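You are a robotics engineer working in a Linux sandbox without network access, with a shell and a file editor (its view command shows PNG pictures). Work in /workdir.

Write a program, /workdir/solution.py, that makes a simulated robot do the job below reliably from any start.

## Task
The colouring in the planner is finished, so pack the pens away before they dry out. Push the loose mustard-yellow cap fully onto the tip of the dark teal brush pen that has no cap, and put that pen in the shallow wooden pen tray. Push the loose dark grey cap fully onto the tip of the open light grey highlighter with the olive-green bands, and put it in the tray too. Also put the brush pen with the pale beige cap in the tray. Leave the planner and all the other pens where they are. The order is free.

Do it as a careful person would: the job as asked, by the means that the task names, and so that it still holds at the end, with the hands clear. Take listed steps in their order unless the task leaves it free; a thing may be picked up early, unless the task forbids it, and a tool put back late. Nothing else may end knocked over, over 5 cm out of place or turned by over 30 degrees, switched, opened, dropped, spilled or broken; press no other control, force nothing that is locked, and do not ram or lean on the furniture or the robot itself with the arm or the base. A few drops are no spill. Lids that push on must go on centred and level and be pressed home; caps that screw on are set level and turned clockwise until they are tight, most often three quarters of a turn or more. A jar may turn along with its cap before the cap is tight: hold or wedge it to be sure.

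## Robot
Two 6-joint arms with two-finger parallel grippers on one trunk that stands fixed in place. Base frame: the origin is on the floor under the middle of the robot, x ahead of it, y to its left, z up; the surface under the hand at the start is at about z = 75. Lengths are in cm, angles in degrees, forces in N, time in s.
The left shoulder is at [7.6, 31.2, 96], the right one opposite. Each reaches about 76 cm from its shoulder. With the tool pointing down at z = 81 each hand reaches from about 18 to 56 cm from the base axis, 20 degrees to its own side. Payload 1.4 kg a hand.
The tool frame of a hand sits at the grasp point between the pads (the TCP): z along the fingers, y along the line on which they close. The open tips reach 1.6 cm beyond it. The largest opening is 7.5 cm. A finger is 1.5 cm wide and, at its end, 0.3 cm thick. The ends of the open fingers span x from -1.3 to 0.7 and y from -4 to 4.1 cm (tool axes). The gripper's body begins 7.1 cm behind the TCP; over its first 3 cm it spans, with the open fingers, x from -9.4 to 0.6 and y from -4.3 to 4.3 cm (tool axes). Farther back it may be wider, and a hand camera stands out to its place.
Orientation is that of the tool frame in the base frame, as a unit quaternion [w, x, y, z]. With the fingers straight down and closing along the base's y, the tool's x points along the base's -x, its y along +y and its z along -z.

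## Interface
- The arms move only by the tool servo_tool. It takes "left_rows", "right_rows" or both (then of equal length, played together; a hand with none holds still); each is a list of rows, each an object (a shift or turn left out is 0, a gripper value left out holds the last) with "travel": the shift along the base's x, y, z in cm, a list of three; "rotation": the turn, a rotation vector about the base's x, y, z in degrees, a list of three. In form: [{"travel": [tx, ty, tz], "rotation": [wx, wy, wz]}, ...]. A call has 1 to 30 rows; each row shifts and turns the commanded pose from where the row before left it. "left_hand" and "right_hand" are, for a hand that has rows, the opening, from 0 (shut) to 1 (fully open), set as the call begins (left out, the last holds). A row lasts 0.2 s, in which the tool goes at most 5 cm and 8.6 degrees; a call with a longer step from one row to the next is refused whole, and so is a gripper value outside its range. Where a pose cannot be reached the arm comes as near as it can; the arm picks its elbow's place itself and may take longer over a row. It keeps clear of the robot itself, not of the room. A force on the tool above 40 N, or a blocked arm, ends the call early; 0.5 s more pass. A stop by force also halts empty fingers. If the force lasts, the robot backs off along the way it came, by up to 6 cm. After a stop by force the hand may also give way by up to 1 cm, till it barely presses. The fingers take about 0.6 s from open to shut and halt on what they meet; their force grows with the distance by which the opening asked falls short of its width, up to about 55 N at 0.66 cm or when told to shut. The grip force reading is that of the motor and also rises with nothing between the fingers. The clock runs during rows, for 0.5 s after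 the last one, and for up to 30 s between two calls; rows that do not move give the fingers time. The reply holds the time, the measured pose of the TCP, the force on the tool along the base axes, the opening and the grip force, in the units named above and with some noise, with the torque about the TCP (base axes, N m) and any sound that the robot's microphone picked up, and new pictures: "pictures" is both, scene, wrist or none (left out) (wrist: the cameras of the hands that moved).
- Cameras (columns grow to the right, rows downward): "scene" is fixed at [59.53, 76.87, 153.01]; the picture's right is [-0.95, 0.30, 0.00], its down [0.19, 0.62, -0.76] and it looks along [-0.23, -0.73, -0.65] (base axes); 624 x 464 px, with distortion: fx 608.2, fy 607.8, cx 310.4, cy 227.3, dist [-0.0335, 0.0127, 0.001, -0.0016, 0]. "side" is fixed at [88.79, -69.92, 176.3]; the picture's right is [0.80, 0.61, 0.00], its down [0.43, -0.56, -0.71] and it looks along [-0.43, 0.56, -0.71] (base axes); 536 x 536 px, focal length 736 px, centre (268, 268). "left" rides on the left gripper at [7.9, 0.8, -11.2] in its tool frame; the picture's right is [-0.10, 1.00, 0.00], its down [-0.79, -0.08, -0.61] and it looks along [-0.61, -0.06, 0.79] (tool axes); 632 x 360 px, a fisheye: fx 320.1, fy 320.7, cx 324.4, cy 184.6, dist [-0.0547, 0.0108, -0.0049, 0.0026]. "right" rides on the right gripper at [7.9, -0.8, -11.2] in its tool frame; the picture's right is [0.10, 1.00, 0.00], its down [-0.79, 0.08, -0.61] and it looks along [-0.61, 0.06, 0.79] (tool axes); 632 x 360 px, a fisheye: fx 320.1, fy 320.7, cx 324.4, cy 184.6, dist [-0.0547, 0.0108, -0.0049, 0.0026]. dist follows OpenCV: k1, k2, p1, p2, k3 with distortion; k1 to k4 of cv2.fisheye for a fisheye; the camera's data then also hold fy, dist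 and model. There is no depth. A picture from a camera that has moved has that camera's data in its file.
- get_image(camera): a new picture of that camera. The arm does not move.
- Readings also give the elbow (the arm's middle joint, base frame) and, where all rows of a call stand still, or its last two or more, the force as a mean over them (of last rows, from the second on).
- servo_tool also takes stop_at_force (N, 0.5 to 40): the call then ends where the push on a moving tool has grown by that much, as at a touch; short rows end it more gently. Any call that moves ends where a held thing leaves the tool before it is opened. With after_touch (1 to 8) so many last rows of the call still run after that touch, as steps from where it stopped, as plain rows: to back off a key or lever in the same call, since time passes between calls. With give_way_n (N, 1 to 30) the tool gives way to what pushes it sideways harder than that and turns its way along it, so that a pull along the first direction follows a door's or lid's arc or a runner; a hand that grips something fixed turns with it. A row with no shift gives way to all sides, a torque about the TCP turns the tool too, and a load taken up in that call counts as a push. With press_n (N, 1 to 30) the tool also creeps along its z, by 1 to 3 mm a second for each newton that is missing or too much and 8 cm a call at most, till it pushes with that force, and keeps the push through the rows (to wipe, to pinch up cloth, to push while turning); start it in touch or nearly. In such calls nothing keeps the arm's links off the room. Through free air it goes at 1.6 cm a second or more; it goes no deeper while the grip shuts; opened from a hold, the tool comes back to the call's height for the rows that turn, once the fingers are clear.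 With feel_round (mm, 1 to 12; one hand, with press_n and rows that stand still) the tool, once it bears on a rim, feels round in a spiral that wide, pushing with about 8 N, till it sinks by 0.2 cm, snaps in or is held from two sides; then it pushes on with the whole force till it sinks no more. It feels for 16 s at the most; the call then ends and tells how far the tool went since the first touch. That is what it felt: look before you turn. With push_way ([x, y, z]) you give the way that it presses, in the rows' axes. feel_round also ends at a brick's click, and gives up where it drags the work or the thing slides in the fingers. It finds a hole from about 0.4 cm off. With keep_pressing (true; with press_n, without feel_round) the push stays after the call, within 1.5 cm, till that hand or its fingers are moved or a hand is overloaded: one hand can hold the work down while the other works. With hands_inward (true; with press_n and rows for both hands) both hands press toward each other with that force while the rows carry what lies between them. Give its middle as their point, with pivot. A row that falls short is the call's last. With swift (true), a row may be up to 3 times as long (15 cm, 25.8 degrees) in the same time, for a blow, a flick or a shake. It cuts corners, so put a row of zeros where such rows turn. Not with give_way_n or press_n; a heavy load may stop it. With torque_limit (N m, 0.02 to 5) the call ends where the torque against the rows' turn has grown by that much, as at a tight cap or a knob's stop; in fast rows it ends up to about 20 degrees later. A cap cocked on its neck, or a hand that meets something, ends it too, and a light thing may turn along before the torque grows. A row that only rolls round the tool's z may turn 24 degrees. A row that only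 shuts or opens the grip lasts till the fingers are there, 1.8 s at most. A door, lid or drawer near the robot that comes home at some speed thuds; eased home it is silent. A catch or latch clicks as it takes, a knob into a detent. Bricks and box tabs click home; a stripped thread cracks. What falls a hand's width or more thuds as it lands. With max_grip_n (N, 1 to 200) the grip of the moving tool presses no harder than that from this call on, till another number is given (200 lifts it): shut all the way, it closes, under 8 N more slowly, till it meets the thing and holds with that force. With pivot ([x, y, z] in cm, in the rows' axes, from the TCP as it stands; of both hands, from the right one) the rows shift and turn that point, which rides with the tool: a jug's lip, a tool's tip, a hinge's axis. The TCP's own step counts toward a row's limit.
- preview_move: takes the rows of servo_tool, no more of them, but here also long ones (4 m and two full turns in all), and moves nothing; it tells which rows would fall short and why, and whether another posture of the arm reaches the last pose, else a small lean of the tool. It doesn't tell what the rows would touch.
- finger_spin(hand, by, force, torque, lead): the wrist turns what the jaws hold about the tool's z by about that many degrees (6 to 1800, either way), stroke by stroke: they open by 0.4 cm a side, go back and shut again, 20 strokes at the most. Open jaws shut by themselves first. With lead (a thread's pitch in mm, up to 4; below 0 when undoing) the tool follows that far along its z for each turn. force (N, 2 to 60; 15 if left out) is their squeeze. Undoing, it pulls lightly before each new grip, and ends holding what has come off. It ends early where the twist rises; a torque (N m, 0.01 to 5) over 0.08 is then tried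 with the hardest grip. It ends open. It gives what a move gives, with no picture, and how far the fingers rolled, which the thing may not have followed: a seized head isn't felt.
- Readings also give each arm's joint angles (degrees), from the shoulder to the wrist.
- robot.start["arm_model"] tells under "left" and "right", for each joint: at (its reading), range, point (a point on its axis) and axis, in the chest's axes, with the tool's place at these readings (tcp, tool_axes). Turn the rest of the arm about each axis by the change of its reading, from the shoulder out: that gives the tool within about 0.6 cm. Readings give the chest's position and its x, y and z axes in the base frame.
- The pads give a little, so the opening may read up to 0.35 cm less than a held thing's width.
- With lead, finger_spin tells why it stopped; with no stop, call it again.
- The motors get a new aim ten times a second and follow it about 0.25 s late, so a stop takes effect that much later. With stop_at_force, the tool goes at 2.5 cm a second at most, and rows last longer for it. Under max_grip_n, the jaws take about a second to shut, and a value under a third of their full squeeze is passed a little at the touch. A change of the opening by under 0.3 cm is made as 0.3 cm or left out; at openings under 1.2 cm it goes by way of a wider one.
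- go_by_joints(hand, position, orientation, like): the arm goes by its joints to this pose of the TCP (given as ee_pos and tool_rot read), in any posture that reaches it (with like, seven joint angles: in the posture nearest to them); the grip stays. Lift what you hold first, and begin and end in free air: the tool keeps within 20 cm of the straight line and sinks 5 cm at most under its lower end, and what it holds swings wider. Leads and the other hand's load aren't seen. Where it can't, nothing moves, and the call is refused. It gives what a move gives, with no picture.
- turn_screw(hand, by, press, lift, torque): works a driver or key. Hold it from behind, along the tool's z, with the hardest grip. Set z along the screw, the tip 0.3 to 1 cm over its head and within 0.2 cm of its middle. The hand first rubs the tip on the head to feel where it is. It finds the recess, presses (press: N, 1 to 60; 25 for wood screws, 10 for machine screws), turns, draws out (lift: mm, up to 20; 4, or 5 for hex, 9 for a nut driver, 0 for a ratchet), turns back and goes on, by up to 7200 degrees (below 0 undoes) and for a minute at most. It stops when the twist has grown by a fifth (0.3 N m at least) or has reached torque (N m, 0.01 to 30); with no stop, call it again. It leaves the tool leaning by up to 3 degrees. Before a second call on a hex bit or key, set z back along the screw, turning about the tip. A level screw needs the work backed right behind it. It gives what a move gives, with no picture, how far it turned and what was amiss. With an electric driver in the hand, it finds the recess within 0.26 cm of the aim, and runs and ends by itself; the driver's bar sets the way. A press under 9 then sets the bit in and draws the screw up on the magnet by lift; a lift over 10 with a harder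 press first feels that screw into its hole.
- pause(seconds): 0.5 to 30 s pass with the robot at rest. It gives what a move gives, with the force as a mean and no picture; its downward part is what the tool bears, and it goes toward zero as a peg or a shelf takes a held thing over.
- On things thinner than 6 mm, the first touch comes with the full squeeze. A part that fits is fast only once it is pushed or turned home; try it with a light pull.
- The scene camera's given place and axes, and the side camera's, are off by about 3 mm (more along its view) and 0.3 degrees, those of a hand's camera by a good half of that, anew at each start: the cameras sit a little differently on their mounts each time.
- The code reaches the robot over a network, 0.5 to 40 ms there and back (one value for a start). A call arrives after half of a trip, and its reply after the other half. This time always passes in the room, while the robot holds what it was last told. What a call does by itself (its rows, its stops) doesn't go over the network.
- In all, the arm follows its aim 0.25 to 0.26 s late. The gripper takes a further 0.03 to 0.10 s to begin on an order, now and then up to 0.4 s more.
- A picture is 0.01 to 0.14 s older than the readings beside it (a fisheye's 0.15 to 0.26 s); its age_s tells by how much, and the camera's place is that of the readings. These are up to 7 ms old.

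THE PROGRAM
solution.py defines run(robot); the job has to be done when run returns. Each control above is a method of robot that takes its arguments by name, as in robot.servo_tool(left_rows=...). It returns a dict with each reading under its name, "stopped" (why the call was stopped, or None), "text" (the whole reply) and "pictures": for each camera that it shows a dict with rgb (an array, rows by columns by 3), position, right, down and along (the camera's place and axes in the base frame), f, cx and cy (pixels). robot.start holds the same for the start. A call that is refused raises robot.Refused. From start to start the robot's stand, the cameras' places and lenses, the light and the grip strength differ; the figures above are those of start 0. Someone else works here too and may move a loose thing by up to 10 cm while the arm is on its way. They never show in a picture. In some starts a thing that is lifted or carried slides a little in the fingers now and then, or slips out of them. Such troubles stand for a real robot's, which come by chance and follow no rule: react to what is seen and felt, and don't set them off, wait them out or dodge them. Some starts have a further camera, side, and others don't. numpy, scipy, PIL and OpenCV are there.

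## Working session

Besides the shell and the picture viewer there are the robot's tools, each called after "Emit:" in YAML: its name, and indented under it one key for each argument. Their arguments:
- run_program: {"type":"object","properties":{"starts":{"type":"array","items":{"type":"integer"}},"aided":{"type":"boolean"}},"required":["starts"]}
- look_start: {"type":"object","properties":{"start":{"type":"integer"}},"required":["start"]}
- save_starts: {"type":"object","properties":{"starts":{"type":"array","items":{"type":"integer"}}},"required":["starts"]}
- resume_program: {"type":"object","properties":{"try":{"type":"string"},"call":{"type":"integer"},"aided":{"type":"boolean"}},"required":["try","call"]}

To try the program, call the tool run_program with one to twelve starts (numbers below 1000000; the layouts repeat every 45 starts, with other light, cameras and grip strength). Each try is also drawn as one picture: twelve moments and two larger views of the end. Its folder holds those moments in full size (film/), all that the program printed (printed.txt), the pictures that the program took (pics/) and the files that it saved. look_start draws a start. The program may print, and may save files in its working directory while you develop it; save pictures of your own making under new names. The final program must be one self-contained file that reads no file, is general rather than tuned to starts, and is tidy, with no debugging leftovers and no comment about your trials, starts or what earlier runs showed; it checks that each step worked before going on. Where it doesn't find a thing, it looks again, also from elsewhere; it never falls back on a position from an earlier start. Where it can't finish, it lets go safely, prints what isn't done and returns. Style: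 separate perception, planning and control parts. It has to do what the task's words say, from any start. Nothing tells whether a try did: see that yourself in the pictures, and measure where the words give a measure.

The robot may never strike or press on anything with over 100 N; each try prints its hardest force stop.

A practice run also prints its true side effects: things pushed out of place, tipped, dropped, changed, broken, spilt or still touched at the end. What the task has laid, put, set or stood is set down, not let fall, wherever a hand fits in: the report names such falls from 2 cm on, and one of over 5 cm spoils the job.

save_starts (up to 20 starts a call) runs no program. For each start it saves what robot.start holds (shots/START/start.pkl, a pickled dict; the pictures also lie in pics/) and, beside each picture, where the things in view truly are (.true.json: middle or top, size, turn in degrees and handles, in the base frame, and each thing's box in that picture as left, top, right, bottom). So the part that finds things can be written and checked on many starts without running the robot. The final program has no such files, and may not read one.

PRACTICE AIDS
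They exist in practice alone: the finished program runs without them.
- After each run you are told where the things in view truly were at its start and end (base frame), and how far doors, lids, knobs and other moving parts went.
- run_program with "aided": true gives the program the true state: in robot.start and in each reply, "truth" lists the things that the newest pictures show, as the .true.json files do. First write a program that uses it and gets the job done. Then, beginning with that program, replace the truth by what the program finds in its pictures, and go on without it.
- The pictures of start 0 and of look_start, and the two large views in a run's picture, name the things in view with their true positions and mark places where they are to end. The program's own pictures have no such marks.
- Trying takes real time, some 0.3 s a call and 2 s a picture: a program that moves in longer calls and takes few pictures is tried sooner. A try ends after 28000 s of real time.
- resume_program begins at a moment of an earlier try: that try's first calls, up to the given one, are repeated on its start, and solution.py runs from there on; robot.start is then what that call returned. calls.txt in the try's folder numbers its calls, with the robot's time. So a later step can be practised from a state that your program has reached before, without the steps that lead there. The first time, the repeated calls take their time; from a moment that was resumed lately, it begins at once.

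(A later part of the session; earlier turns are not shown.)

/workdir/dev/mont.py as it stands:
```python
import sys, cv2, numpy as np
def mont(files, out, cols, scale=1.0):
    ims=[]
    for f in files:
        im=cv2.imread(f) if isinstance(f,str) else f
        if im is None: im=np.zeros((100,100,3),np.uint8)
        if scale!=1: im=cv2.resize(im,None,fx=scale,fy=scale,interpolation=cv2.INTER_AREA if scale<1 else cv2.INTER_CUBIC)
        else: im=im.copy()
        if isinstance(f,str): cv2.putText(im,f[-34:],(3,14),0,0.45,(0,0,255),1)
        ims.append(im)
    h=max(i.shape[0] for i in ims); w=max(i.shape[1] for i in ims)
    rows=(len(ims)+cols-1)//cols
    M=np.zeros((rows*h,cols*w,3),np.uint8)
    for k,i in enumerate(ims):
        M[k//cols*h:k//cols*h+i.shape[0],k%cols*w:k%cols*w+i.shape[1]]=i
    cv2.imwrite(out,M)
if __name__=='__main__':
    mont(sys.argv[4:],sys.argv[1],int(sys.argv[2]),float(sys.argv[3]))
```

```bash
cd /workdir; python3 - <<'E'
import json,glob,pickle
for s in range(40):
    T={}
    for f in glob.glob(f'/workdir/shots/{s}/pics/*.true.json'):
        for t in json.load(open(f))['things']:
            T[t['name']+('' if 'centre' in t else ' top')]=t
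    d=pickle.load(open(f'shots/{s}/start.pkl','rb'))
    print(s,[(T[n]['centre'][:2],T[n]['yaw']) if n in T else None for n in ['ochre brush pen','ochre pen cap','olive highlighter','olive highlighter cap','pen tray']], list(d['pictures']), d['left_ee_pos'],d['right_ee_pos'], d['pictures']['left']['rgb'].shape, d['pictures']['left']['f'],d['pictures']['scene']['rgb'].shape)
E
python3 - <<'E'
import cv2,numpy as np
a=cv2.imread('/workdir/shots/13/pics/000_scene.png')[350:460,200:330]
b=cv2.imread('/workdir/shots/3/pics/000_scene.png')[310:420,200:380]
c=cv2.imread('/workdir/shots/0/pics/000_side.png')[380:490,150:250]
M=np.hstack([a,b,c]); cv2.imwrite('/workdir/out/z.png',cv2.resize(M,None,fx=4.5,fy=4.5,interpolation=cv2.INTER_CUBIC))
E
```

```text
0 [([54.0, 21.0], -90.0), None, ([38.8, -23.0], -90.0), None, ([38.0, 0.0], -90.0)] ['scene', 'right', 'left', 'side'] [31.66, 53.39, 95.77] [26.22, -7.75, 101.42] (360, 632, 3) 320.1 (464, 624, 3)
1 [([49.0, 16.0], -90.0), None, ([33.8, -28.0], -90.0), ([40.0, -35.9], -90.0), ([33.0, -5.0], -90.0)] ['scene', 'right', 'left', 'side'] [27.23, 44.74, 95.66] [33.62, -20.75, 95.8] (360, 632, 3) 320.1 (464, 624, 3)
2 [([44.0, 21.0], -90.0), None, ([28.8, -23.0], -90.0), None, ([28.0, 0.0], -90.0)] ['scene', 'right', 'left', 'side'] [31.13, 11.63, 99.83] [30.73, -12.33, 95.72] (360, 632, 3) 320.1 (464, 624, 3)
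3 [([49.0, 21.0], -90.0), None, ([33.8, -23.0], -90.0), ([40.0, -30.9], -90.0), ([33.0, 0.0], -90.0)] ['scene', 'right', 'left', 'side'] [25.58, 47.3, 98.31] [31.02, -12.42, 98.35] (360, 632, 3) 320.1 (464, 624, 3)
4 [([54.0, 21.0], -90.0), None, ([38.8, -23.0], -90.0), None, ([38.0, 0.0], -90.0)] ['scene', 'right', 'left', 'side'] [25.72, 47.48, 95.65] [31.8, -9.84, 95.79] (360, 632, 3) 320.1 (464, 624, 3)
5 [([49.0, 16.0], -90.0), None, ([33.8, -28.0], -90.0), ([40.0, -35.9], -90.0), ([33.0, -5.0], -90.0)] ['scene', 'right', 'left', 'side'] [27.36, 44.67, 100.09] [34.4, -19.28, 95.77] (360, 632, 3) 320.1 (464, 624, 3)
6 [([44.0, 21.0], -90.0), None, ([28.8, -23.0], -90.0), None, ([28.0, 0.0], -90.0)] ['scene', 'right', 'left', 'side'] [29.36, 15.72, 102.05] [31.8, -9.66, 95.77] (360, 632, 3) 320.1 (464, 624, 3)
7 [([49.0, 21.0], -90.0), None, ([33.8, -23.0], -90.0), ([40.0, -30.9], -90.0), ([33.0, 0.0], -90.0)] ['scene', 'right', 'left', 'side'] [25.5, 47.23, 97.72] [30.53, -13.51, 98.61] (360, 632, 3) 320.1 (464, 624, 3)
8 [([54.0, 21.0], -90.0), None, ([38.8, -23.0], -90.0), ([45.0, -30.9], -90.0), ([38.0, 0.0], -90.0)] ['scene', 'right', 'left', 'side'] [25.6, 47.21, 99.7] [30.66, -13.3, 95.76] (360, 632, 3) 320.1 (464, 624, 3)
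9 [([49.0, 16.0], -90.0), ([37.6, 23.0], -90.0), ([33.8, -28.0], -90.0), ([40.0, -35.9], -90.0), None] ['scene', 'right', 'left', 'side'] [30.22, 14.08, 100.19] [33.09, -21.45, 99.26] (360, 632, 3) 320.1 (464, 624, 3)
10 [([44.0, 21.0], -90.0), None, ([28.8, -23.0], -90.0), ([35.0, -30.9], -90.0), ([28.0, 0.0], -90.0)] ['scene', 'right', 'left', 'side'] [25.54, 47.5, 102.04] [31.18, -11.54, 95.79] (360, 632, 3) 320.1 (464, 624, 3)
11 [([49.0, 21.0], -90.0), None, ([33.8, -23.0], -90.0), ([40.0, -30.9], -90.0), ([33.0, 0.0], -90.0)] ['scene', 'right', 'left', 'side'] [25.57, 47.36, 98.44] [30.13, -13.98, 95.75] (360, 632, 3) 320.1 (464, 624, 3)
12 [([54.0, 21.0], -90.0), None, ([38.8, -23.0], -90.0), ([45.0, -30.9], -90.0), ([38.0, 0.0], -90.0)] ['scene', 'right', 'left', 'side'] [25.71, 47.29, 100.5] [30.85, -12.33, 95.77] (360, 632, 3) 320.1 (464, 624, 3)
13 [([49.0, 16.0], -90.0), ([37.6, 23.0], -90.0), ([33.8, -28.0], -90.0), None, ([33.0, -5.0], -90.0)] ['scene', 'right', 'left', 'side'] [27.41, 44.83, 98.46] [28.65, -16.86, 101.24] (360, 632, 3) 320.1 (464, 624, 3)
14 [([44.0, 21.0], -90.0), None, ([28.8, -23.0], -90.0), ([35.0, -30.9], -90.0), ([28.0, 0.0], -90.0)] ['scene', 'right', 'left', 'side'] [25.46, 47.52, 100.37] [35.61, -16.98, 95.81] (360, 632, 3) 320.1 (464, 624, 3)
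15 [([49.0, 21.0], -90.0), None, ([33.8, -23.0], -90.0), None, None] ['scene', 'right', 'left', 'side'] [30.93, 13.45, 101.49] [30.08, -14.23, 101.69] (360, 632, 3) 320.1 (464, 624, 3)
16 [([54.0, 21.0], -90.0), None, ([38.8, -23.0], -90.0), None, ([38.0, 0.0], -90.0)] ['scene', 'right', 'left', 'side'] [25.52, 46.75, 101.76] [26.07, -8.2, 101.03] (360, 632, 3) 320.1 (464, 624, 3)
17 [([49.0, 16.0], -90.0), None, ([33.8, -28.0], -90.0), ([40.0, -35.9], -90.0), ([33.0, -5.0], -90.0)] ['scene', 'right', 'left', 'side'] [27.55, 45.05, 97.82] [33.86, -20.19, 95.74] (360, 632, 3) 320.1 (464, 624, 3)
18 [([44.0, 21.0], -90.0), ([32.6, 28.0], -90.0), ([28.8, -23.0], -90.0), None, ([28.0, 0.0], -90.0)] ['scene', 'right', 'left', 'side'] [34.07, 20.2, 97.98] [26.05, -8.23, 99.31] (360, 632, 3) 320.1 (464, 624, 3)
19 [([49.0, 21.0], -90.0), ([37.6, 28.0], -90.0), ([33.8, -23.0], -90.0), None, ([33.0, 0.0], -90.0)] ['scene', 'right', 'left', 'side'] [36.78, 21.64, 95.81] [31.98, -9.91, 95.8] (360, 632, 3) 320.1 (464, 624, 3)
20 [([54.0, 21.0], -90.0), None, ([38.8, -23.0], -90.0), None, ([38.0, 0.0], -90.0)] ['scene', 'right', 'left', 'side'] [31.61, 53.33, 95.8] [26.1, -7.54, 100.85] (360, 632, 3) 320.1 (464, 624, 3)
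21 [([49.0, 16.0], -90.0), None, ([33.8, -28.0], -90.0), None, ([33.0, -5.0], -90.0)] ['scene', 'right', 'left', 'side'] [30.54, 13.2, 100.24] [30.79, -12.71, 95.81] (360, 632, 3) 320.1 (464, 624, 3)
22 [([44.0, 21.0], -90.0), None, ([28.8, -23.0], -90.0), ([35.0, -30.9], -90.0), ([28.0, 0.0], -90.0)] ['scene', 'right', 'left', 'side'] [31.41, 53.6, 95.85] [30.56, -12.57, 95.72] (360, 632, 3) 320.1 (464, 624, 3)
23 [([49.0, 21.0], -90.0), None, ([33.8, -23.0], -90.0), ([40.0, -30.9], -90.0), ([33.0, 0.0], -90.0)] ['scene', 'right', 'left', 'side'] [25.54, 47.34, 100.66] [30.54, -13.39, 95.76] (360, 632, 3) 320.1 (464, 624, 3)
24 [([49.0, 16.0], -90.0), None, ([33.8, -28.0], -90.0), ([40.0, -35.9], -90.0), ([33.0, -5.0], -90.0)] ['scene', 'right', 'left', 'side'] [27.46, 44.84, 95.74] [35.2, -17.65, 95.75] (360, 632, 3) 320.1 (464, 624, 3)
25 [([44.0, 21.0], -90.0), None, ([28.8, -23.0], -90.0), ([35.0, -30.9], -90.0), ([28.0, 0.0], -90.0)] ['scene', 'right', 'left', 'side'] [25.2, 47.05, 101.48] [30.65, -13.32, 95.82] (360, 632, 3) 320.1 (464, 624, 3)
26 [([49.0, 21.0], -90.0), None, ([33.8, -23.0], -90.0), ([40.0, -30.9], -90.0), ([33.0, 0.0], -90.0)] ['scene', 'right', 'left', 'side'] [25.52, 47.3, 101.72] [31.33, -11.36, 95.79] (360, 632, 3) 320.1 (464, 624, 3)
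27 [([49.0, 16.0], -90.0), ([37.6, 23.0], -90.0), ([33.8, -28.0], -90.0), None, ([33.0, -5.0], -90.0)] ['scene', 'right', 'left', 'side'] [27.21, 44.69, 95.6] [29.99, -14.4, 100.48] (360, 632, 3) 320.1 (464, 624, 3)
28 [([44.0, 21.0], -90.0), None, ([28.8, -23.0], -90.0), ([35.0, -30.9], -90.0), ([28.0, 0.0], -90.0)] ['scene', 'right', 'left', 'side'] [25.61, 47.54, 95.76] [31.02, -11.99, 95.79] (360, 632, 3) 320.1 (464, 624, 3)
29 [([49.0, 21.0], -90.0), None, ([33.8, -23.0], -90.0), ([40.0, -30.9], -90.0), ([33.0, 0.0], -90.0)] ['scene', 'right', 'left', 'side'] [25.38, 46.86, 101.24] [31.15, -11.6, 95.79] (360, 632, 3) 320.1 (464, 624, 3)
30 [([49.0, 16.0], -90.0), None, ([33.8, -28.0], -90.0), ([40.0, -35.9], -90.0), ([33.0, -5.0], -90.0)] ['scene', 'right', 'left', 'side'] [27.34, 44.66, 98.48] [35.17, -17.77, 95.74] (360, 632, 3) 320.1 (464, 624, 3)
31 [([44.0, 21.0], -90.0), None, ([28.8, -23.0], -90.0), None, ([28.0, 0.0], -90.0)] ['scene', 'right', 'left', 'side'] [25.45, 47.4, 98.02] [31.89, -10.16, 98.19] (360, 632, 3) 320.1 (464, 624, 3)
32 [([49.0, 21.0], -90.0), None, ([33.8, -23.0], -90.0), None, ([33.0, 0.0], -90.0)] ['scene', 'right', 'left', 'side'] [25.64, 47.27, 102.2] [26.71, -7.03, 101.54] (360, 632, 3) 320.1 (464, 624, 3)
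33 [([49.0, 16.0], -90.0), None, ([33.8, -28.0], -90.0), ([40.0, -35.9], -90.0), ([33.0, -5.0], -90.0)] ['scene', 'right', 'left', 'side'] [27.49, 44.93, 99.67] [34.36, -19.1, 95.73] (360, 632, 3) 320.1 (464, 624, 3)
34 [([44.0, 21.0], -90.0), ([32.6, 28.0], -90.0), ([28.8, -23.0], -90.0), None, ([28.0, 0.0], -90.0)] ['scene', 'right', 'left', 'side'] [25.43, 47.36, 95.64] [31.41, -11.08, 99.12] (360, 632, 3) 320.1 (464, 624, 3)
35 [([49.0, 21.0], -90.0), None, ([33.8, -23.0], -90.0), ([40.0, -30.9], -90.0), ([33.0, 0.0], -90.0)] ['scene', 'right', 'left', 'side'] [25.52, 47.3, 100.9] [35.66, -16.74, 95.81] (360, 632, 3) 320.1 (464, 624, 3)
36 [([44.0, 21.0], -90.0), None, ([28.8, -23.0], -90.0), ([35.0, -30.9], -90.0), ([28.0, 0.0], -90.0)] ['scene', 'right', 'left', 'side'] [25.44, 47.47, 98.0] [30.68, -12.96, 95.81] (360, 632, 3) 320.1 (464, 624, 3)
37 [([49.0, 21.0], -90.0), ([37.6, 28.0], -90.0), ([33.8, -23.0], -90.0), None, ([33.0, 0.0], -90.0)] ['scene', 'right', 'left', 'side'] [36.57, 22.58, 95.76] [30.36, -13.22, 95.73] (360, 632, 3) 320.1 (464, 624, 3)
38 [([49.0, 21.0], -90.0), None, ([33.8, -23.0], -90.0), None, ([33.0, 0.0], -90.0)] ['scene', 'right', 'left', 'side'] [31.58, 53.53, 95.82] [32.08, -9.31, 95.77] (360, 632, 3) 320.1 (464, 624, 3)
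39 [([49.0, 21.0], -90.0), None, ([33.8, -23.0], -90.0), None, ([33.0, 0.0], -90.0)] ['scene', 'right', 'left', 'side'] [31.63, 53.4, 95.88] [25.58, -9.2, 101.5] (360, 632, 3) 320.1 (464, 624, 3)
```

View /workdir/out/z.png

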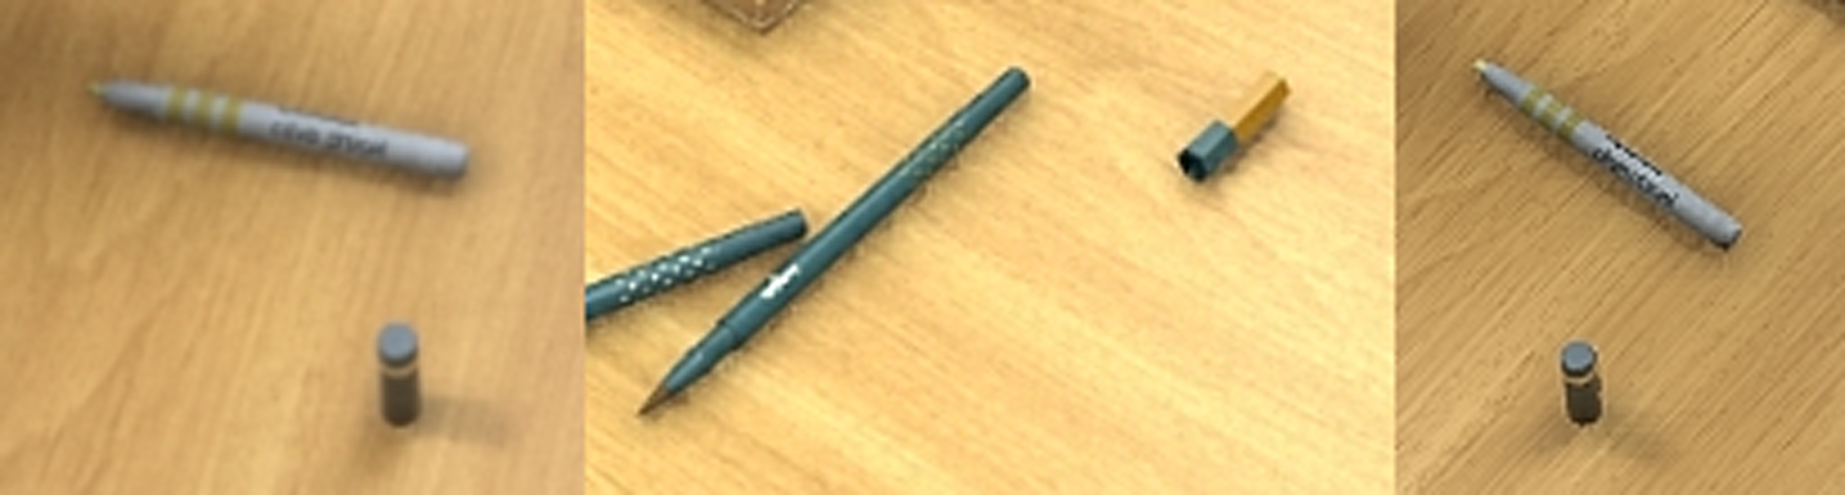

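```bash
cd /workdir; cat > dev/base.py <<'E'
import numpy as np, cv2, pickle, time
from scipy.spatial.transform import Rotation as Rot

def unit(v):
    v=np.asarray(v,float); return v/np.linalg.norm(v)
def rotv(v): return Rot.from_rotvec(np.radians(v)).as_matrix()
def vrot(R): return np.degrees(Rot.from_matrix(R).as_rotvec())
def quat(q): return Rot.from_quat([q[1],q[2],q[3],q[0]]).as_matrix()
DOWN=np.diag([-1.,1,-1])
def tool(yaw=0,pitch=0,roll=0):
    return rotv([0,0,yaw])@rotv([roll,0,0])@rotv([0,pitch,0])@DOWN
J=[0,1,3,4,5,6]
class Kin:
    def __init__(s,start,side):
        m=start['arm_model'][side]
        C=np.array(start['chest axes']).T; c=np.array(start['chest position'])
        s.at=np.array(m['at'])[J]; s.rng=np.array(m['range'])[J]
        s.pt=np.array(m['point'])[J]@C.T+c; s.ax=np.array([unit(a) for a in np.array(m['axis'])[J]@C.T])
        s.p0=C@np.array(m['tcp'])+c
        s.R0=Rot.from_matrix(C@np.array(m['tool_axes']).T).as_matrix()
    def fk(s,q,full=False):
        R=np.eye(3); t=np.zeros(3); P=[];A=[]
        for i in range(6):
            P.append(R@s.pt[i]+t); A.append(R@s.ax[i])
            Ri=cv2.Rodrigues(s.ax[i]*np.radians(q[i]-s.at[i]))[0]
            t=t+R@(s.pt[i]-Ri@s.pt[i]); R=R@Ri
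        p=R@s.p0+t; R=R@s.R0
        return (p,R,np.array(P),np.array(A)) if full else (p,R)
    def jac(s,q):
        p,R,P,A=s.fk(q,True)
        return np.vstack([np.cross(A,p-P).T*np.pi/180,A.T])
    def ik(s,p,R,q0=None,n=60):
        q=np.array(s.at if q0 is None else q0,float)
        W=np.array([1,1,1,.3,.3,.3])
        for _ in range(n):
            pc,Rc,P,A=s.fk(q,True)
            e=np.r_[p-pc,np.degrees(cv2.Rodrigues(R@Rc.T)[0].ravel())]*W
            if np.linalg.norm(e)<1e-3: break
            Jm=np.vstack([np.cross(A,pc-P).T*np.pi/180,A.T])*W[:,None]
            dq=np.linalg.solve(Jm.T@Jm+1e-4*np.eye(6),Jm.T@e)
            dq*=min(1,25/np.abs(dq).max())
            q=np.clip(q+dq,s.rng[:,0],s.rng[:,1])
        return q,np.linalg.norm(e)
E
cat > dev/rec.py <<'E'
class Rec:
    def __init__(s,robot): s.r=robot; s.start=robot.start; s.log=[('start',{},robot.start)]; s.Refused=robot.Refused
    def __getattr__(s,n):
        f=getattr(s.r,n)
        def g(**k):
            o=f(**k); s.log.append((n,k,o)); return o
        return g
    def save(s): pickle.dump(s.log,open('log.pkl','wb'))
E
cat > dev/exp1.py <<'E'
class Arm:
    def __init__(s,robot,side):
        s.r=robot; s.side=side; s.last=robot.start
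        s.p=np.array(robot.start[side+'_ee_pos']); s.R=quat(robot.start[side+'_tool_rot']); s.k=Kin(robot.start,side)
    def go(s,p,R=None,hand=None,step=3,hold=2,**kw):
        R=s.R if R is None else R
        d=np.array(p,float)-s.p; w=vrot(R@s.R.T)
        n=int(max(1,np.ceil(np.linalg.norm(d)/step),np.ceil(np.linalg.norm(w)/8)))
        rows=[{'travel':list(d/n),'rotation':list(w/n)}]*n+[{'travel':[0,0,0]}]*hold
        a={s.side+'_rows':rows}
        if hand is not None: a[s.side+'_hand']=hand
        o=s.r.servo_tool(**a,**kw); s.p=np.array(p,float); s.R=R; s.last=o
        pm=np.array(o[s.side+'_ee_pos']); Rm=quat(o[s.side+'_tool_rot'])
        qm=np.array(o[s.side+'_joint angles'])[J]
        qc,e=s.k.ik(s.p,s.R,qm); qm2,_=s.k.ik(pm,Rm,qm)
        print(s.side,'t',o['time'],'cmd',s.p.round(2),'err',(pm-s.p).round(2),vrot(Rm@s.R.T).round(1),'dq',(qm2-qc).round(2),'F',o[s.side+'_contact_force'],'w',o[s.side+'_grip_width'],o['stopped'])
        return o
def run(robot):
    robot=Rec(robot)
    try:
        L=Arm(robot,'left'); R=Arm(robot,'right')
        o=R.go([36,-28,95],tool(),pictures='both'); print(o['text'])
        print({k:v for k,v in o.items() if k not in('pictures','text')})
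        L.go([42,20,95],tool(),pictures='wrist')
        L.go([42,20,86],tool(),pictures='wrist')
        L.go([38,23,80],tool(),pictures='wrist')
        L.go([38,23,80],tool(),hand=0.14,hold=5,pictures='wrist')
        L.go([54,16,80],tool(),hand=0.5,hold=5,pictures='wrist')
        L.go([42,20,90],tool(),hand=0,hold=5,pictures='wrist')
        R.go([36,-28,86],tool(),pictures='wrist')
        R.go([33,-28,80],tool(),pictures='wrist')
        R.go([33,-28,86],tool())
        R.go([40,-36,84],tool(),pictures='wrist')
        R.go([40,-36,92],tool(40),pictures='wrist')
        R.go([40,-36,92],tool(-40),pictures='wrist')
        R.go([35,-22,90],tool(0),pictures='wrist')
        # small steps
        for ax in range(3):
            for sg in [1]*5+[-1]*8+[1]*3:
                d=np.zeros(3); d[ax]=0.2*sg
                R.go(R.p+d,hold=1)
        # look at the left hand from the side
        L.go([38,12,92],tool(0),hand=0.14,hold=4)
        R.go([38,-18,96],tool(90,-25),pictures='both')
        L.go([38,12,92],tool(-90),hold=4)
        R.go(R.p,pictures='both')
        L.go([38,12,92],tool(50),hold=4)
        R.go(R.p,pictures='both')
    finally: robot.save()
E
cat dev/base.py dev/rec.py dev/exp1.py > solution.py
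```

```text
(no output)
```

Emit:
run_program:
  starts: [1]
  aided: true

```text
start 1: the program ran to its end; ended at 87 s after 68 calls; force stops 0; side effects: none; picture: runs/003_start1/film.png
truly, at the start (base frame, cm): ochre brush pen middle [49.0, 16.0, 75.5], turned -90.0 degrees; pen tray top [33.0, -5.0, 75.5], turned -90.0 degrees; olive highlighter middle [33.8, -28.0, 75.5], turned -90.0 degrees; sand brush pen middle [57.4, 11.0, 75.5], turned -114.0 degrees; olive highlighter cap middle [40.0, -35.9, 76.8], turned -90.0 degrees; brick brush pen middle [32.4, -6.7, 76.0], turned -90.0 degrees; brick pen cap middle [40.0, -6.7, 76.1], turned -90.0 degrees; mist brush pen middle [32.6, -4.7, 76.0], turned -90.0 degrees; pen tray middle [33.0, -5.0, 75.8], turned -90.0 degrees; mist pen cap middle [40.2, -4.7, 76.1], turned -90.0 degrees; cocoa brush pen middle [32.5, -2.6, 76.0], turned -90.0 degrees; cocoa pen cap middle [40.1, -2.6, 76.1], turned -90.0 degrees; bookmark ribbon middle [51.9, -13.9, 75.1], its own corners [[55.2, -13.4, 75.6], [55.0, -12.6, 75.6], [48.6, -14.4, 75.0], [48.9, -15.2, 75.0]], 100% lying open; sky brush pen middle [32.5, -0.6, 76.0], turned -90.0 degrees; sky pen cap middle [40.0, -0.6, 76.1], turned -90.0 degrees; plum brush pen middle [32.7, 1.5, 76.0], turned -90.0 degrees
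truly, at the end (base frame, cm): ochre brush pen middle [49.0, 16.0, 75.5], turned -90.0 degrees; pen tray top [33.0, -5.0, 75.5], turned -90.0 degrees; olive highlighter middle [33.8, -28.0, 75.5], turned -90.0 degrees; sand brush pen middle [57.4, 11.0, 75.5], turned -114.0 degrees; moss pen cap middle [40.0, 5.6, 76.1], turned -90.0 degrees; moss brush pen middle [32.5, 5.6, 76.0], turned -90.0 degrees; coral pen cap middle [40.1, 3.5, 76.1], turned -90.0 degrees; coral brush pen middle [32.6, 3.5, 76.0], turned -90.0 degrees; ochre pen cap middle [37.6, 23.0, 75.6], turned -90.0 degrees; plum pen cap middle [40.2, 1.5, 76.1], turned -90.0 degrees; plum brush pen middle [32.7, 1.5, 76.0], turned -90.0 degrees; sky pen cap middle [40.0, -0.6, 76.1], turned -90.0 degrees; sky brush pen middle [32.5, -0.6, 76.0], turned -90.0 degrees; cocoa pen cap middle [40.1, -2.6, 76.1], turned -90.0 degrees; cocoa brush pen middle [32.5, -2.6, 76.0], turned -90.0 degrees; brick pen cap middle [40.0, -6.7, 76.1], turned -90.0 degrees
truly, parts that move: binder clip lever turns from 0 (shut) to 67 (open) degrees: 32.9 at the start, 32.9 to 32.9 on the way, 32.9 at the end; planner cover turns from 0 (shut) to 180 (open) degrees: 177.9 at the start, 177.9 to 177.9 on the way, 177.9 at the end
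0.6, -0.8, -1.7] w 7.5 None
right t 61.7 cmd [ 35.  -22.   90.8] err [-0.15 -0.03 -0.3 ] [0.2 0.8 0.1] dq [-0.17  0.53  0.15  0.05 -0.41 -0.29] F [1.4, -1.1, -0.8] w 7.5 None
right t 62.6 cmd [ 35.  -22.   90.6] err [-0.02 -0.02 -0.13] [0.3 0.5 0.1] dq [-0.22  0.37 -0.1   0.1  -0.44 -0.34] F [1.9, 0.7, -0.4] w 7.5 None
right t 63.5 cmd [ 35.  -22.   90.4] err [ 0.01 -0.01  0.  ] [0.3 0.2 0.1] dq [-0.19  0.16 -0.17  0.15 -0.39 -0.31] F [2.3, -0.3, 1.4] w 7.5 None
right t 64.5 cmd [ 35.  -22.   90.2] err [ 0.04 -0.01 -0.03] [0.3 0.1 0.1] dq [-0.19  0.13 -0.08 -0.01 -0.36 -0.31] F [1.4, 0.1, 0.4] w 7.5 None
right t 65.4 cmd [ 35. -22.  90.] err [0.08 0.07 0.14] [0.3 0.  0.1] dq [-0.06  0.05 -0.39  0.27 -0.33 -0.18] F [1.4, -0.5, 1.1] w 7.5 None
right t 66.3 cmd [ 35.  -22.   89.8] err [0.17 0.08 0.22] [ 0.5 -0.2  0.1] dq [-0.11 -0.05 -0.5   0.22 -0.39 -0.23] F [0.7, -0.9, 1.3] w 7.5 None
right t 67.2 cmd [ 35.  -22.   89.6] err [0.21 0.06 0.34] [ 0.5 -0.3  0.1] dq [-0.15 -0.16 -0.66  0.37 -0.37 -0.26] F [1.4, 0.0, 1.5] w 7.5 None
right t 68.1 cmd [ 35.  -22.   89.4] err [ 0.17 -0.01  0.39] [ 0.5 -0.5  0. ] dq [-0.25 -0.41 -0.45  0.32 -0.34 -0.24] F [0.6, 1.0, 1.0] w 7.5 None
right t 69.0 cmd [ 35.  -22.   89.6] err [ 0.14 -0.01  0.21] [ 0.5 -0.3  0. ] dq [-0.25 -0.25 -0.22  0.03 -0.37 -0.25] F [0.2, 0.0, 0.6] w 7.5 None
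right t 69.9 cmd [ 35.  -22.   89.8] err [ 0.05 -0.01  0.05] [0.5 0.  0. ] dq [-0.25 -0.03 -0.08  0.   -0.45 -0.25] F [-0.7, -1.8, -0.2] w 7.5 None
right t 70.8 cmd [ 35. -22.  90.] err [-0.12 -0.04 -0.12] [0.3 0.3 0. ] dq [-0.22  0.05  0.28 -0.08 -0.41 -0.22] F [-0.9, 0.0, -1.0] w 7.5 None
left t 72.9 cmd [38. 12. 92.] err [-0.96  0.39 -0.43] [-0.3  0.3 -0.2] dq [-0.06 -2.11  4.26 -1.99 -0.46 -0.29] F [3.2, -1.1, -0.8] w 0.99 None
right t 76.2 cmd [ 38. -18.  96.] err [-0.11 -0.07 -0.36] [-0.2  0.1  0.1] dq [-0.   -0.02  0.82 -0.56  0.11 -0.14] F [-1.7, 0.3, -1.5] w 7.5 None
left t 80.0 cmd [38. 12. 92.] err [-1.02  0.69 -0.27] [0.3 0.6 0.4] dq [-0.05 -1.94  3.53 -0.87 -0.11  0.36] F [3.4, -2.6, -0.4] w 0.99 None
right t 81.1 cmd [ 38. -18.  96.] err [-0.09 -0.07 -0.34] [-0.2  0.1  0.1] dq [-0.01  0.02  0.72 -0.5   0.11 -0.15] F [-1.3, 0.6, -1.9] w 7.5 None
left t 86.0 cmd [38. 12. 92.] err [-1.07  0.44 -0.29] [ 0.2  0.5 -0.5] dq [ 0.02 -1.9   3.41 -1.02 -0.02 -0.44] F [3.6, -2.5, 1.7] w 0.99 None
right t 87.2 cmd [ 38. -18.  96.] err [-0.06 -0.1  -0.31] [-0.2  0.   0. ] dq [-0.05 -0.08  0.78 -0.62  0.17 -0.07] F [-0.7, 0.8, -0.9] w 7.5 None
```

```bash
cd /workdir; ls runs/003_start1 runs/003_start1/pics | head -70; cut -c1-260 runs/003_start1/printed.txt | grep -v "^{" | head -85
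```

```text
runs/003_start1:
calls.txt
film
film.png
log.pkl
pics
printed.txt
solution.py

runs/003_start1/pics:
000_left.json
000_left.png
000_right.json
000_right.png
000_scene.json
000_scene.png
000_side.json
000_side.png
001_right.json
001_right.png
001_scene.json
001_scene.png
002_left.json
002_left.png
003_left.json
003_left.png
004_left.json
004_left.png
006_left.json
006_left.png
007_left.json
007_left.png
008_left.json
008_left.png
010_right.json
010_right.png
011_right.json
011_right.png
013_right.json
013_right.png
015_right.json
015_right.png
016_right.json
016_right.png
018_right.json
018_right.png
076_right.json
076_right.png
076_scene.json
076_scene.png
078_right.json
078_right.png
078_scene.json
078_scene.png
080_right.json
080_right.png
080_scene.json
080_scene.png
right t 1.5 cmd [ 36. -28.  95.] err [-0.47  0.12  0.02] [ 0.2 -0.1  0. ] dq [ 0.14 -1.14  1.39 -0.38 -0.22  0.14] F [-4.4, 1.1, -1.6] w 7.5 None
time: 1.5
left_ee_pos: [27.22, 44.74, 95.66]
left_tool_rot: [-0.006, -0.001, 1.0, 0.004]
left_contact_force: [0.4, 0.6, -0.4]
left_mean force: [-0.16, 0.24, 0.32]
left_wrist_torque: [-0.03, 0.04, 0.0]
left_grip_width: 7.5
left_grip_force: 0.0
left_joint angles: [-29.5, 5.7, 0.0, 104.0, 70.6, 90.7, -29.4]
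left_elbow: [10.01, 32.29, 122.31]
right_ee_pos: [35.53, -27.88, 95.02]
right_tool_rot: [0.001, 0.0, 1.0, 0.002]
right_contact_force: [-4.4, 1.1, -1.6]
right_mean force: [-5.45, -0.06, -1.51]
right_wrist_torque: [-0.01, -0.01, -0.05]
right_grip_width: 7.5
right_grip_force: 0.1
right_joint angles: [3.5, 15.0, 0.0, 94.3, 70.6, 89.8, 3.5]
right_elbow: [14.81, -29.48, 121.5]
right joints allow a turn about the tool's z of: [120.0, -120.0]
chest position: [-0.01, -0.0, 96.0]
chest axes: [[1.0, 0.0, 0.0], [0.0, 1.0, 0.0], [0.0, 0.0, 1.0]]
left t 4.5 cmd [42. 20. 95.] err [-0.12  0.1   0.17] [-0.3 -0.3 -0.2] dq [-0.17 -0.8   0.81 -0.42 -0.25 -0.4 ] F [-5.4, 1.0, -1.3] w 7.5 None
left t 6.0 cmd [42. 20. 86.] err [-0.01  0.04  0.56] [-0.3 -0.3 -0.2] dq [-0.13 -0.8  -0.08  0.46 -0.25 -0.36] F [-1.0, -0.2, 1.4] w 7.5 None
left t 7.5 cmd [38. 23. 80.] err [-0.08 -0.03  0.07] [0.  0.8 0. ] dq [ 0.    0.45 -0.78  1.12 -0.15  0.  ] F [3.6, -1.3, -0.9] w 7.5 None
left t 9.6 cmd [38. 23. 80.] err [-0.17  0.03  0.09] [0.  0.7 0.1] dq [-0.07  0.15 -0.35  0.88 -0.13  0.05] F [1.3, -0.6, -0.6] w 1.02 None
left t 11.3 cmd [54. 16. 80.] err [-0.64  0.58  0.76] [-0.6 -1.5 -0.1] dq [-0.47  3.3  -9.03  4.78 -0.18 -0.6 ] F [-4.1, 2.6, 2.1] w 3.72 None
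left t 14.1 cmd [42. 20. 90.] err [-1.01  0.45 -0.23] [0. 1. 0.] dq [-0.37 -1.43  2.99 -0.55 -0.24 -0.38] F [3.9, -0.8, -0.3] w 0.0 None
right t 15.6 cmd [ 36. -28.  86.] err [0.21 0.16 0.21] [ 0.3 -1.   0. ] dq [ 0.11 -0.7   0.27 -0.62 -0.28  0.11] F [0.5, 1.0, 1.7] w 7.5 None
right t 17.1 cmd [ 33. -28.  80.] err [0.27 0.07 0.22] [ 0.3 -0.9  0.1] dq [-0.04 -0.63  0.1  -0.41 -0.29 -0.15] F [0.1, 0.2, 1.6] w 7.5 None
right t 18.4 cmd [ 33. -28.  86.] err [-0.11  0.05 -0.55] [0.2 0.6 0. ] dq [-0.04  0.86  0.39 -0.69 -0.26 -0.04] F [1.4, -0.2, -2.6] w 7.5 None
right t 20.1 cmd [ 40. -36.  84.] err [-0.13  0.15  0.25] [-0.1 -0.7  0. ] dq [ 0.19 -1.16  1.09 -0.63  0.01  0.19] F [-4.5, 1.3, 0.8] w 7.5 None
right t 22.1 cmd [ 40. -36.  92.] err [-0.12 -0.27 -0.58] [ 0.3  0.8 -0.4] dq [-0.56  0.87  0.17 -0.18 -0.23 -0.18] F [-0.5, -0.4, -1.8] w 7.5 None
right t 25.2 cmd [ 40. -36.  92.] err [-0.06  0.16 -0.43] [0.3 0.5 0.6] dq [ 0.19  0.52  0.33 -0.29 -0.18 -0.4 ] F [2.3, -0.2, -0.3] w 7.5 None
right t 27.1 cmd [ 35. -22.  90.] err [ 0.16  0.18 -0.19] [ 0.3  0.5 -0.3] dq [-0.03  0.86 -0.61  0.12 -0.44  0.32] F [3.0, 0.5, 0.2] w 7.5 None
right t 28.0 cmd [ 35.2 -22.   90. ] err [-0.04  0.13 -0.19] [ 0.3  0.6 -0.3] dq [-0.04  0.53 -0.16  0.1  -0.47  0.3 ] F [1.0, 0.8, -0.5] w 7.5 None
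right t 28.9 cmd [ 35.4 -22.   90. ] err [-0.21  0.09 -0.18] [ 0.3  0.5 -0.2] dq [-0.01  0.06  0.43 -0.12 -0.44  0.21] F [-2.0, -0.4, -1.2] w 7.5 None
right t 29.8 cmd [ 35.6 -22.   90. ] err [-0.17  0.07  0.02] [ 0.3  0.1 -0.1] dq [-0.01 -0.29  0.37 -0.05 -0.36  0.1 ] F [-4.2, 0.5, -1.0] w 7.5 None
right t 30.7 cmd [ 35.8 -22.   90. ] err [-0.07  0.13  0.21] [ 0.5 -0.2 -0.1] dq [ 0.03 -0.5   0.15  0.03 -0.39  0.15] F [-3.4, -0.2, -0.3] w 7.5 None
right t 31.7 cmd [ 36. -22.  90.] err [-0.09  0.2   0.09] [0.5 0.  0. ] dq [ 0.14 -0.23  0.11  0.02 -0.45  0.14] F [-3.9, -0.8, -0.4] w 7.5 None
right t 32.6 cmd [ 35.8 -22.   90. ] err [0.12 0.2  0.1 ] [ 0.3 -0.1 -0.1] dq [ 0.11  0.11 -0.4   0.1  -0.31  0.23] F [-0.5, 1.3, -0.4] w 7.5 None
right t 33.5 cmd [ 35.6 -22.   90. ] err [ 0.02  0.16 -0.08] [0.3 0.5 0. ] dq [ 0.04  0.51 -0.42  0.27 -0.44  0.04] F [2.7, -0.4, 0.7] w 7.5 None
right t 34.4 cmd [ 35.4 -22.   90. ] err [-0.05  0.12 -0.23] [0.2 0.9 0. ] dq [ 0.    0.87 -0.47  0.43 -0.43  0.  ] F [4.8, 0.6, -0.3] w 7.5 None
right t 35.3 cmd [ 35.2 -22.   90. ] err [-0.04  0.09 -0.27] [0.2 0.8 0. ] dq [-0.04  0.8  -0.29  0.22 -0.41 -0.04] F [3.8, 0.0, -0.3] w 7.5 None
right t 36.2 cmd [ 35. -22.  90.] err [ 0.03  0.08 -0.28] [0.2 0.8 0. ] dq [-0.08  0.95 -0.46  0.24 -0.41 -0.08] F [4.6, 0.8, 0.4] w 7.5 None
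right t 37.1 cmd [ 34.8 -22.   90. ] err [ 0.03  0.05 -0.25] [0.3 0.7 0.1] dq [-0.16  0.79 -0.34  0.13 -0.49 -0.27] F [4.5, -0.4, -0.7] w 7.5 None
right t 38.0 cmd [ 34.6 -22.   90. ] err [-0.01  0.01 -0.31] [0.3 0.7 0.1] dq [-0.21  0.73 -0.11 -0.03 -0.49 -0.32] F [3.6, 0.7, 1.4] w 7.5 None
right t 38.9 cmd [ 34.4 -22.   90. ] err [ 0.07  0.01 -0.24] [0.3 0.7 0.1] dq [-0.24  0.85 -0.42  0.16 -0.49 -0.36] F [3.7, 0.8, -0.3] w 7.5 None
right t 39.9 cmd [ 34.6 -22.   90. ] err [-0.13 -0.03 -0.25] [0.3 0.7 0.1] dq [-0.22  0.43  0.15  0.01 -0.49 -0.34] F [1.3, 1.0, -1.2] w 7.5 None
right t 40.8 cmd [ 34.8 -22.   90. ] err [-0.25 -0.06 -0.23] [0.3 0.6 0. ] dq [-0.23  0.05  0.58 -0.16 -0.47 -0.23] F [-3.2, -2.1, -1.1] w 7.5 None
right t 41.7 cmd [ 35. -22.  90.] err [-0.12  0.    0.01] [ 0.5 -0.1  0. ] dq [-0.16 -0.44  0.54 -0.32 -0.42 -0.16] F [0.2, 0.0, 0.1] w 7.5 None
right t 42.6 cmd [ 35.  -21.8  90. ] err [-0.11 -0.12  0.03] [0.5 0.  0.1] dq [-0.35 -0.39  0.45 -0.17 -0.45 -0.47] F [-4.2, -2.4, -0.3] w 7.5 None
right t 43.5 cmd [ 35.  -21.6  90. ] err [-0.12 -0.1   0.06] [0.5 0.  0.1] dq [-0.31 -0.42  0.42 -0.11 -0.45 -0.43] F [-3.4, -1.5, -0.5] w 7.5 None
right t 44.4 cmd [ 35.  -21.4  90. ] err [-0.11 -0.15  0.05] [0.5 0.  0.1] dq [-0.4  -0.42  0.45 -0.14 -0.44 -0.51] F [-6.7, -2.1, -1.0] w 7.5 None
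right t 45.3 cmd [ 35.  -21.2  90. ] err [-0.12 -0.14  0.04] [ 0.5 -0.1  0.2] dq [-0.35 -0.53  0.6  -0.29 -0.42 -0.58] F [-3.2, -1.0, -0.8] w 7.5 None
right t 46.2 cmd [ 35. -21.  90.] err [-0.06 -0.14  0.02] [ 0.5 -0.1  0.2] dq [-0.37 -0.4   0.47 -0.3  -0.41 -0.6 ] F [-4.2, -3.4, -0.6] w 7.5 None
right t 47.1 cmd [ 35.  -21.2  90. ] err [-0.06  0.    0.05] [ 0.5 -0.1  0.1] dq [-0.16 -0.35  0.33 -0.2  -0.42 -0.27] F [-3.7, -2.1, 0.9] w 7.5 None
right t 48.1 cmd [ 35.  -21.4  90. ] err [0.   0.08 0.05] [ 0.5 -0.1  0. ] dq [-0.07 -0.19  0.12 -0.15 -0.42 -0.07] F [-3.9, -0.7, -0.3] w 7.5 None
right t 49.0 cmd [ 35.  -21.6  90. ] err [-0.04  0.25  0.08] [0.5 0.  0.1] dq [ 0.22 -0.09 -0.06  0.04 -0.44  0.11] F [-2.5, -0.4, -1.1] w 7.5 None
right t 49.9 cmd [ 35.  -21.8  90. ] err [0.01 0.28 0.06] [0.5 0.  0.1] dq [ 0.25  0.03 -0.18  0.04 -0.44  0.13] F [-1.8, -0.1, -0.1] w 7.5 None
right t 50.8 cmd [ 35. -22.  90.] err [0.05 0.25 0.07] [ 0.5 -0.1  0. ] dq [ 0.18 -0.02 -0.16 -0.04 -0.42  0.18] F [0.4, 1.3, 0.8] w 7.5 None
right t 51.7 cmd [ 35.  -22.2  90. ] err [0.12 0.26 0.04] [ 0.5 -0.1  0. ] dq [ 0.17  0.15 -0.31 -0.05 -0.42  0.17] F [1.1, 1.2, 0.4] w 7.5 None
right t 52.6 cmd [ 35.  -22.4  90. ] err [0.14 0.31 0.07] [ 0.5 -0.1  0. ] dq [ 0.25  0.19 -0.44  0.03 -0.42  0.25] F [-0.1, 0.8, 0.2] w 7.5 None
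right t 53.5 cmd [ 35.  -22.6  90. ] err [0.17 0.37 0.04] [ 0.5 -0.1  0. ] dq [ 0.34  0.3  -0.51  0.   -0.42  0.34] F [2.1, 1.1, 0.6] w 7.5 None
right t 54.4 cmd [ 35.  -22.4  90. ] err [0.14 0.21 0.05] [0.5 0.  0.1] dq [ 0.09  0.27 -0.47  0.1  -0.45 -0.03] F [1.6, 0.6, 1.1] w 7.5 None
right t 55.3 cmd [ 35.  -22.2  90. ] err [0.09 0.1  0.06] [0.5 0.  0.2] dq [-0.06  0.11 -0.29  0.08 -0.45 -0.29] F [1.0, 1.3, 0.8] w 7.5 None
right t 56.3 cmd [ 35. -22.  90.] err [ 0.07 -0.03  0.05] [0.5 0.  0.2] dq [-0.26  0.02 -0.14  0.02 -0.45 -0.49] F [1.7, -0.6, 0.3] w 7.5 None
right t 57.2 cmd [ 35.  -22.   90.2] err [ 0.02 -0.04 -0.13] [0.5 0.1 0.2] dq [-0.27  0.12  0.17 -0.28 -0.47 -0.5 ] F [0.0, -0.8, 0.6] w 7.5 None
right t 58.1 cmd [ 35.  -22.   90.4] err [-0.05 -0.05 -0.3 ] [0.3 0.3 0.2] dq [-0.23  0.3   0.37 -0.41 -0.41 -0.46] F [-1.2, -0.9, -0.9] w 7.5 None
right t 59.0 cmd [ 35.  -22.   90.6] err [-0.17 -0.08 -0.4 ] [0.3 0.7 0.2] dq [-0.27  0.41  0.53 -0.34 -0.49 -0.51] F [-0.3, -0.4, -1.8] w 7.5 None
right t 59.9 cmd [ 35.  -22.   90.8] err [-0.21 -0.09 -0.45] [0.2 0.8 0.1] dq [-0.25  0.46  0.59 -0.33 -0.41 -0.36] F [-0.6, -1.3, -1.1] w 7.5 None
right t 60.8 cmd [ 35. -22.  91.] err [-0.19 -0.06 -0.47] [0.2 0.9 0.1] dq [-0.22  0.62  0.45 -0.23 -0.43 -0.34] F [-0.6, -0.8, -1.7] w 7.5 None
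right t 61.7 cmd [ 35.  -22.   90.8] err [-0.15 -0.03 -0.3 ] [0.2 0.8 0.1] dq [-0.17  0.53  0.15  0.05 -0.41 -0.29] F [1.4, -1.1, -0.8] w 7.5 None
right t 62.6 cmd [ 35.  -22.   90.6] err [-0.02 -0.02 -0.13] [0.3 0.5 0.1] dq [-0.22  0.37 -0.1   0.1  -0.44 -0.34] F [1.9, 0.7, -0.4] w 7.5 None
right t 63.5 cmd [ 35.  -22.   90.4] err [ 0.01 -0.01  0.  ] [0.3 0.2 0.1] dq [-0.19  0.16 -0.17  0.15 -0.39 -0.31] F [2.3, -0.3, 1.4] w 7.5 None
right t 64.5 cmd [ 35.  -22.   90.2] err [ 0.04 -0.01 -0.03] [0.3 0.1 0.1] dq [-0.19  0.13 -0.08 -0.01 -0.36 -0.31] F [1.4, 0.1, 0.4] w 7.5 None
right t 65.4 cmd [ 35. -22.  90.] err [0.08 0.07 0.14] [0.3 0.  0.1] dq [-0.06  0.05 -0.39  0.27 -0.33 -0.18] F [1.4, -0.5, 1.1] w 7.5 None
right t 66.3 cmd [ 35.  -22.   89.8] err [0.17 0.08 0.22] [ 0.5 -0.2  0.1] dq [-0.11 -0.05 -0.5   0.22 -0.39 -0.23] F [0.7, -0.9, 1.3] w 7.5 None
right t 67.2 cmd [ 35.  -22.   89.6] err [0.21 0.06 0.34] [ 0.5 -0.3  0.1] dq [-0.15 -0.16 -0.66  0.37 -0.37 -0.26] F [1.4, 0.0, 1.5] w 7.5 None
right t 68.1 cmd [ 35.  -22.   89.4] err [ 0.17 -0.01  0.39] [ 0.5 -0.5  0. ] dq [-0.25 -0.41 -0.45  0.32 -0.34 -0.24] F [0.6, 1.0, 1.0] w 7.5 None
right t 69.0 cmd [ 35.  -22.   89.6] err [ 0.14 -0.01  0.21] [ 0.5 -0.3  0. ] dq [-0.25 -0.25 -0.22  0.03 -0.37 -0.25] F [0.2, 0.0, 0.6] w 7.5 None
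right t 69.9 cmd [ 35.  -22.   89.8] err [ 0.05 -0.01  0.05] [0.5 0.  0. ] dq [-0.25 -0.03 -0.08  0.   -0.45 -0.25] F [-0.7, -1.8, -0.2] w 7.5 None
right t 70.8 cmd [ 35. -22.  90.] err [-0.12 -0.04 -0.12] [0.3 0.3 0. ] dq [-0.22  0.05  0.28 -0.08 -0.41 -0.22] F [-0.9, 0.0, -1.0] w 7.5 None
left t 72.9 cmd [38. 12. 92.] err [-0.96  0.39 -0.43] [-0.3  0.3 -0.2] dq [-0.06 -2.11  4.26 -1.99 -0.46 -0.29] F [3.2, -1.1, -0.8] w 0.99 None
```

```bash
cd /workdir; P=runs/003_start1/pics; python3 dev/mont.py out/m1.png 3 1 $P/00{2,3,4,6,7,8}_left.png $P/0{10,11,13,15,16,18}_right.png; python3 dev/mont.py out/m2.png 3 1 $P/0{76,78,80}_right.png $P/0{76,78,80}_scene.png; grep -n "^{" runs/003_start1/printed.txt | cut -c1-1200
```

```text
24:{'stopped': None, 'time': 1.5, 'left_ee_pos': [27.22, 44.74, 95.66], 'left_tool_rot': [-0.006, -0.001, 1.0, 0.004], 'left_contact_force': [0.4, 0.6, -0.4], 'left_mean force': [-0.16, 0.24, 0.32], 'left_wrist_torque': [-0.03, 0.04, 0.0], 'left_grip_width': 7.5, 'left_grip_force': 0.0, 'left_joint angles': [-29.5, 5.7, 0.0, 104.0, 70.6, 90.7, -29.4], 'left_elbow': [10.01, 32.29, 122.31], 'right_ee_pos': [35.53, -27.88, 95.02], 'right_tool_rot': [0.001, 0.0, 1.0, 0.002], 'right_contact_force': [-4.4, 1.1, -1.6], 'right_mean force': [-5.45, -0.06, -1.51], 'right_wrist_torque': [-0.01, -0.01, -0.05], 'right_grip_width': 7.5, 'right_grip_force': 0.1, 'right_joint angles': [3.5, 15.0, 0.0, 94.3, 70.6, 89.8, 3.5], 'right_elbow': [14.81, -29.48, 121.5], "right joints allow a turn about the tool's z of": [120.0, -120.0], 'chest position': [-0.01, -0.0, 96.0], 'chest axes': [[1.0, 0.0, 0.0], [0.0, 1.0, 0.0], [0.0, 0.0, 1.0]], 'truth': [{'name': 'ochre brush pen', 'centre': [49.0, 16.0, 75.5], 'size': [1.0, 1.0, 17.9], 'yaw': -90.0, 'tilt': 90, 'foot_top_z':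 [75.0, 76.0]}, {'name': 'pen tray', 'top': [33.0, -5.0, 75.5], 'size': [24.0, 19.8], 'yaw': -90.0}, {'name': 'olive highlighter', 'cen
```

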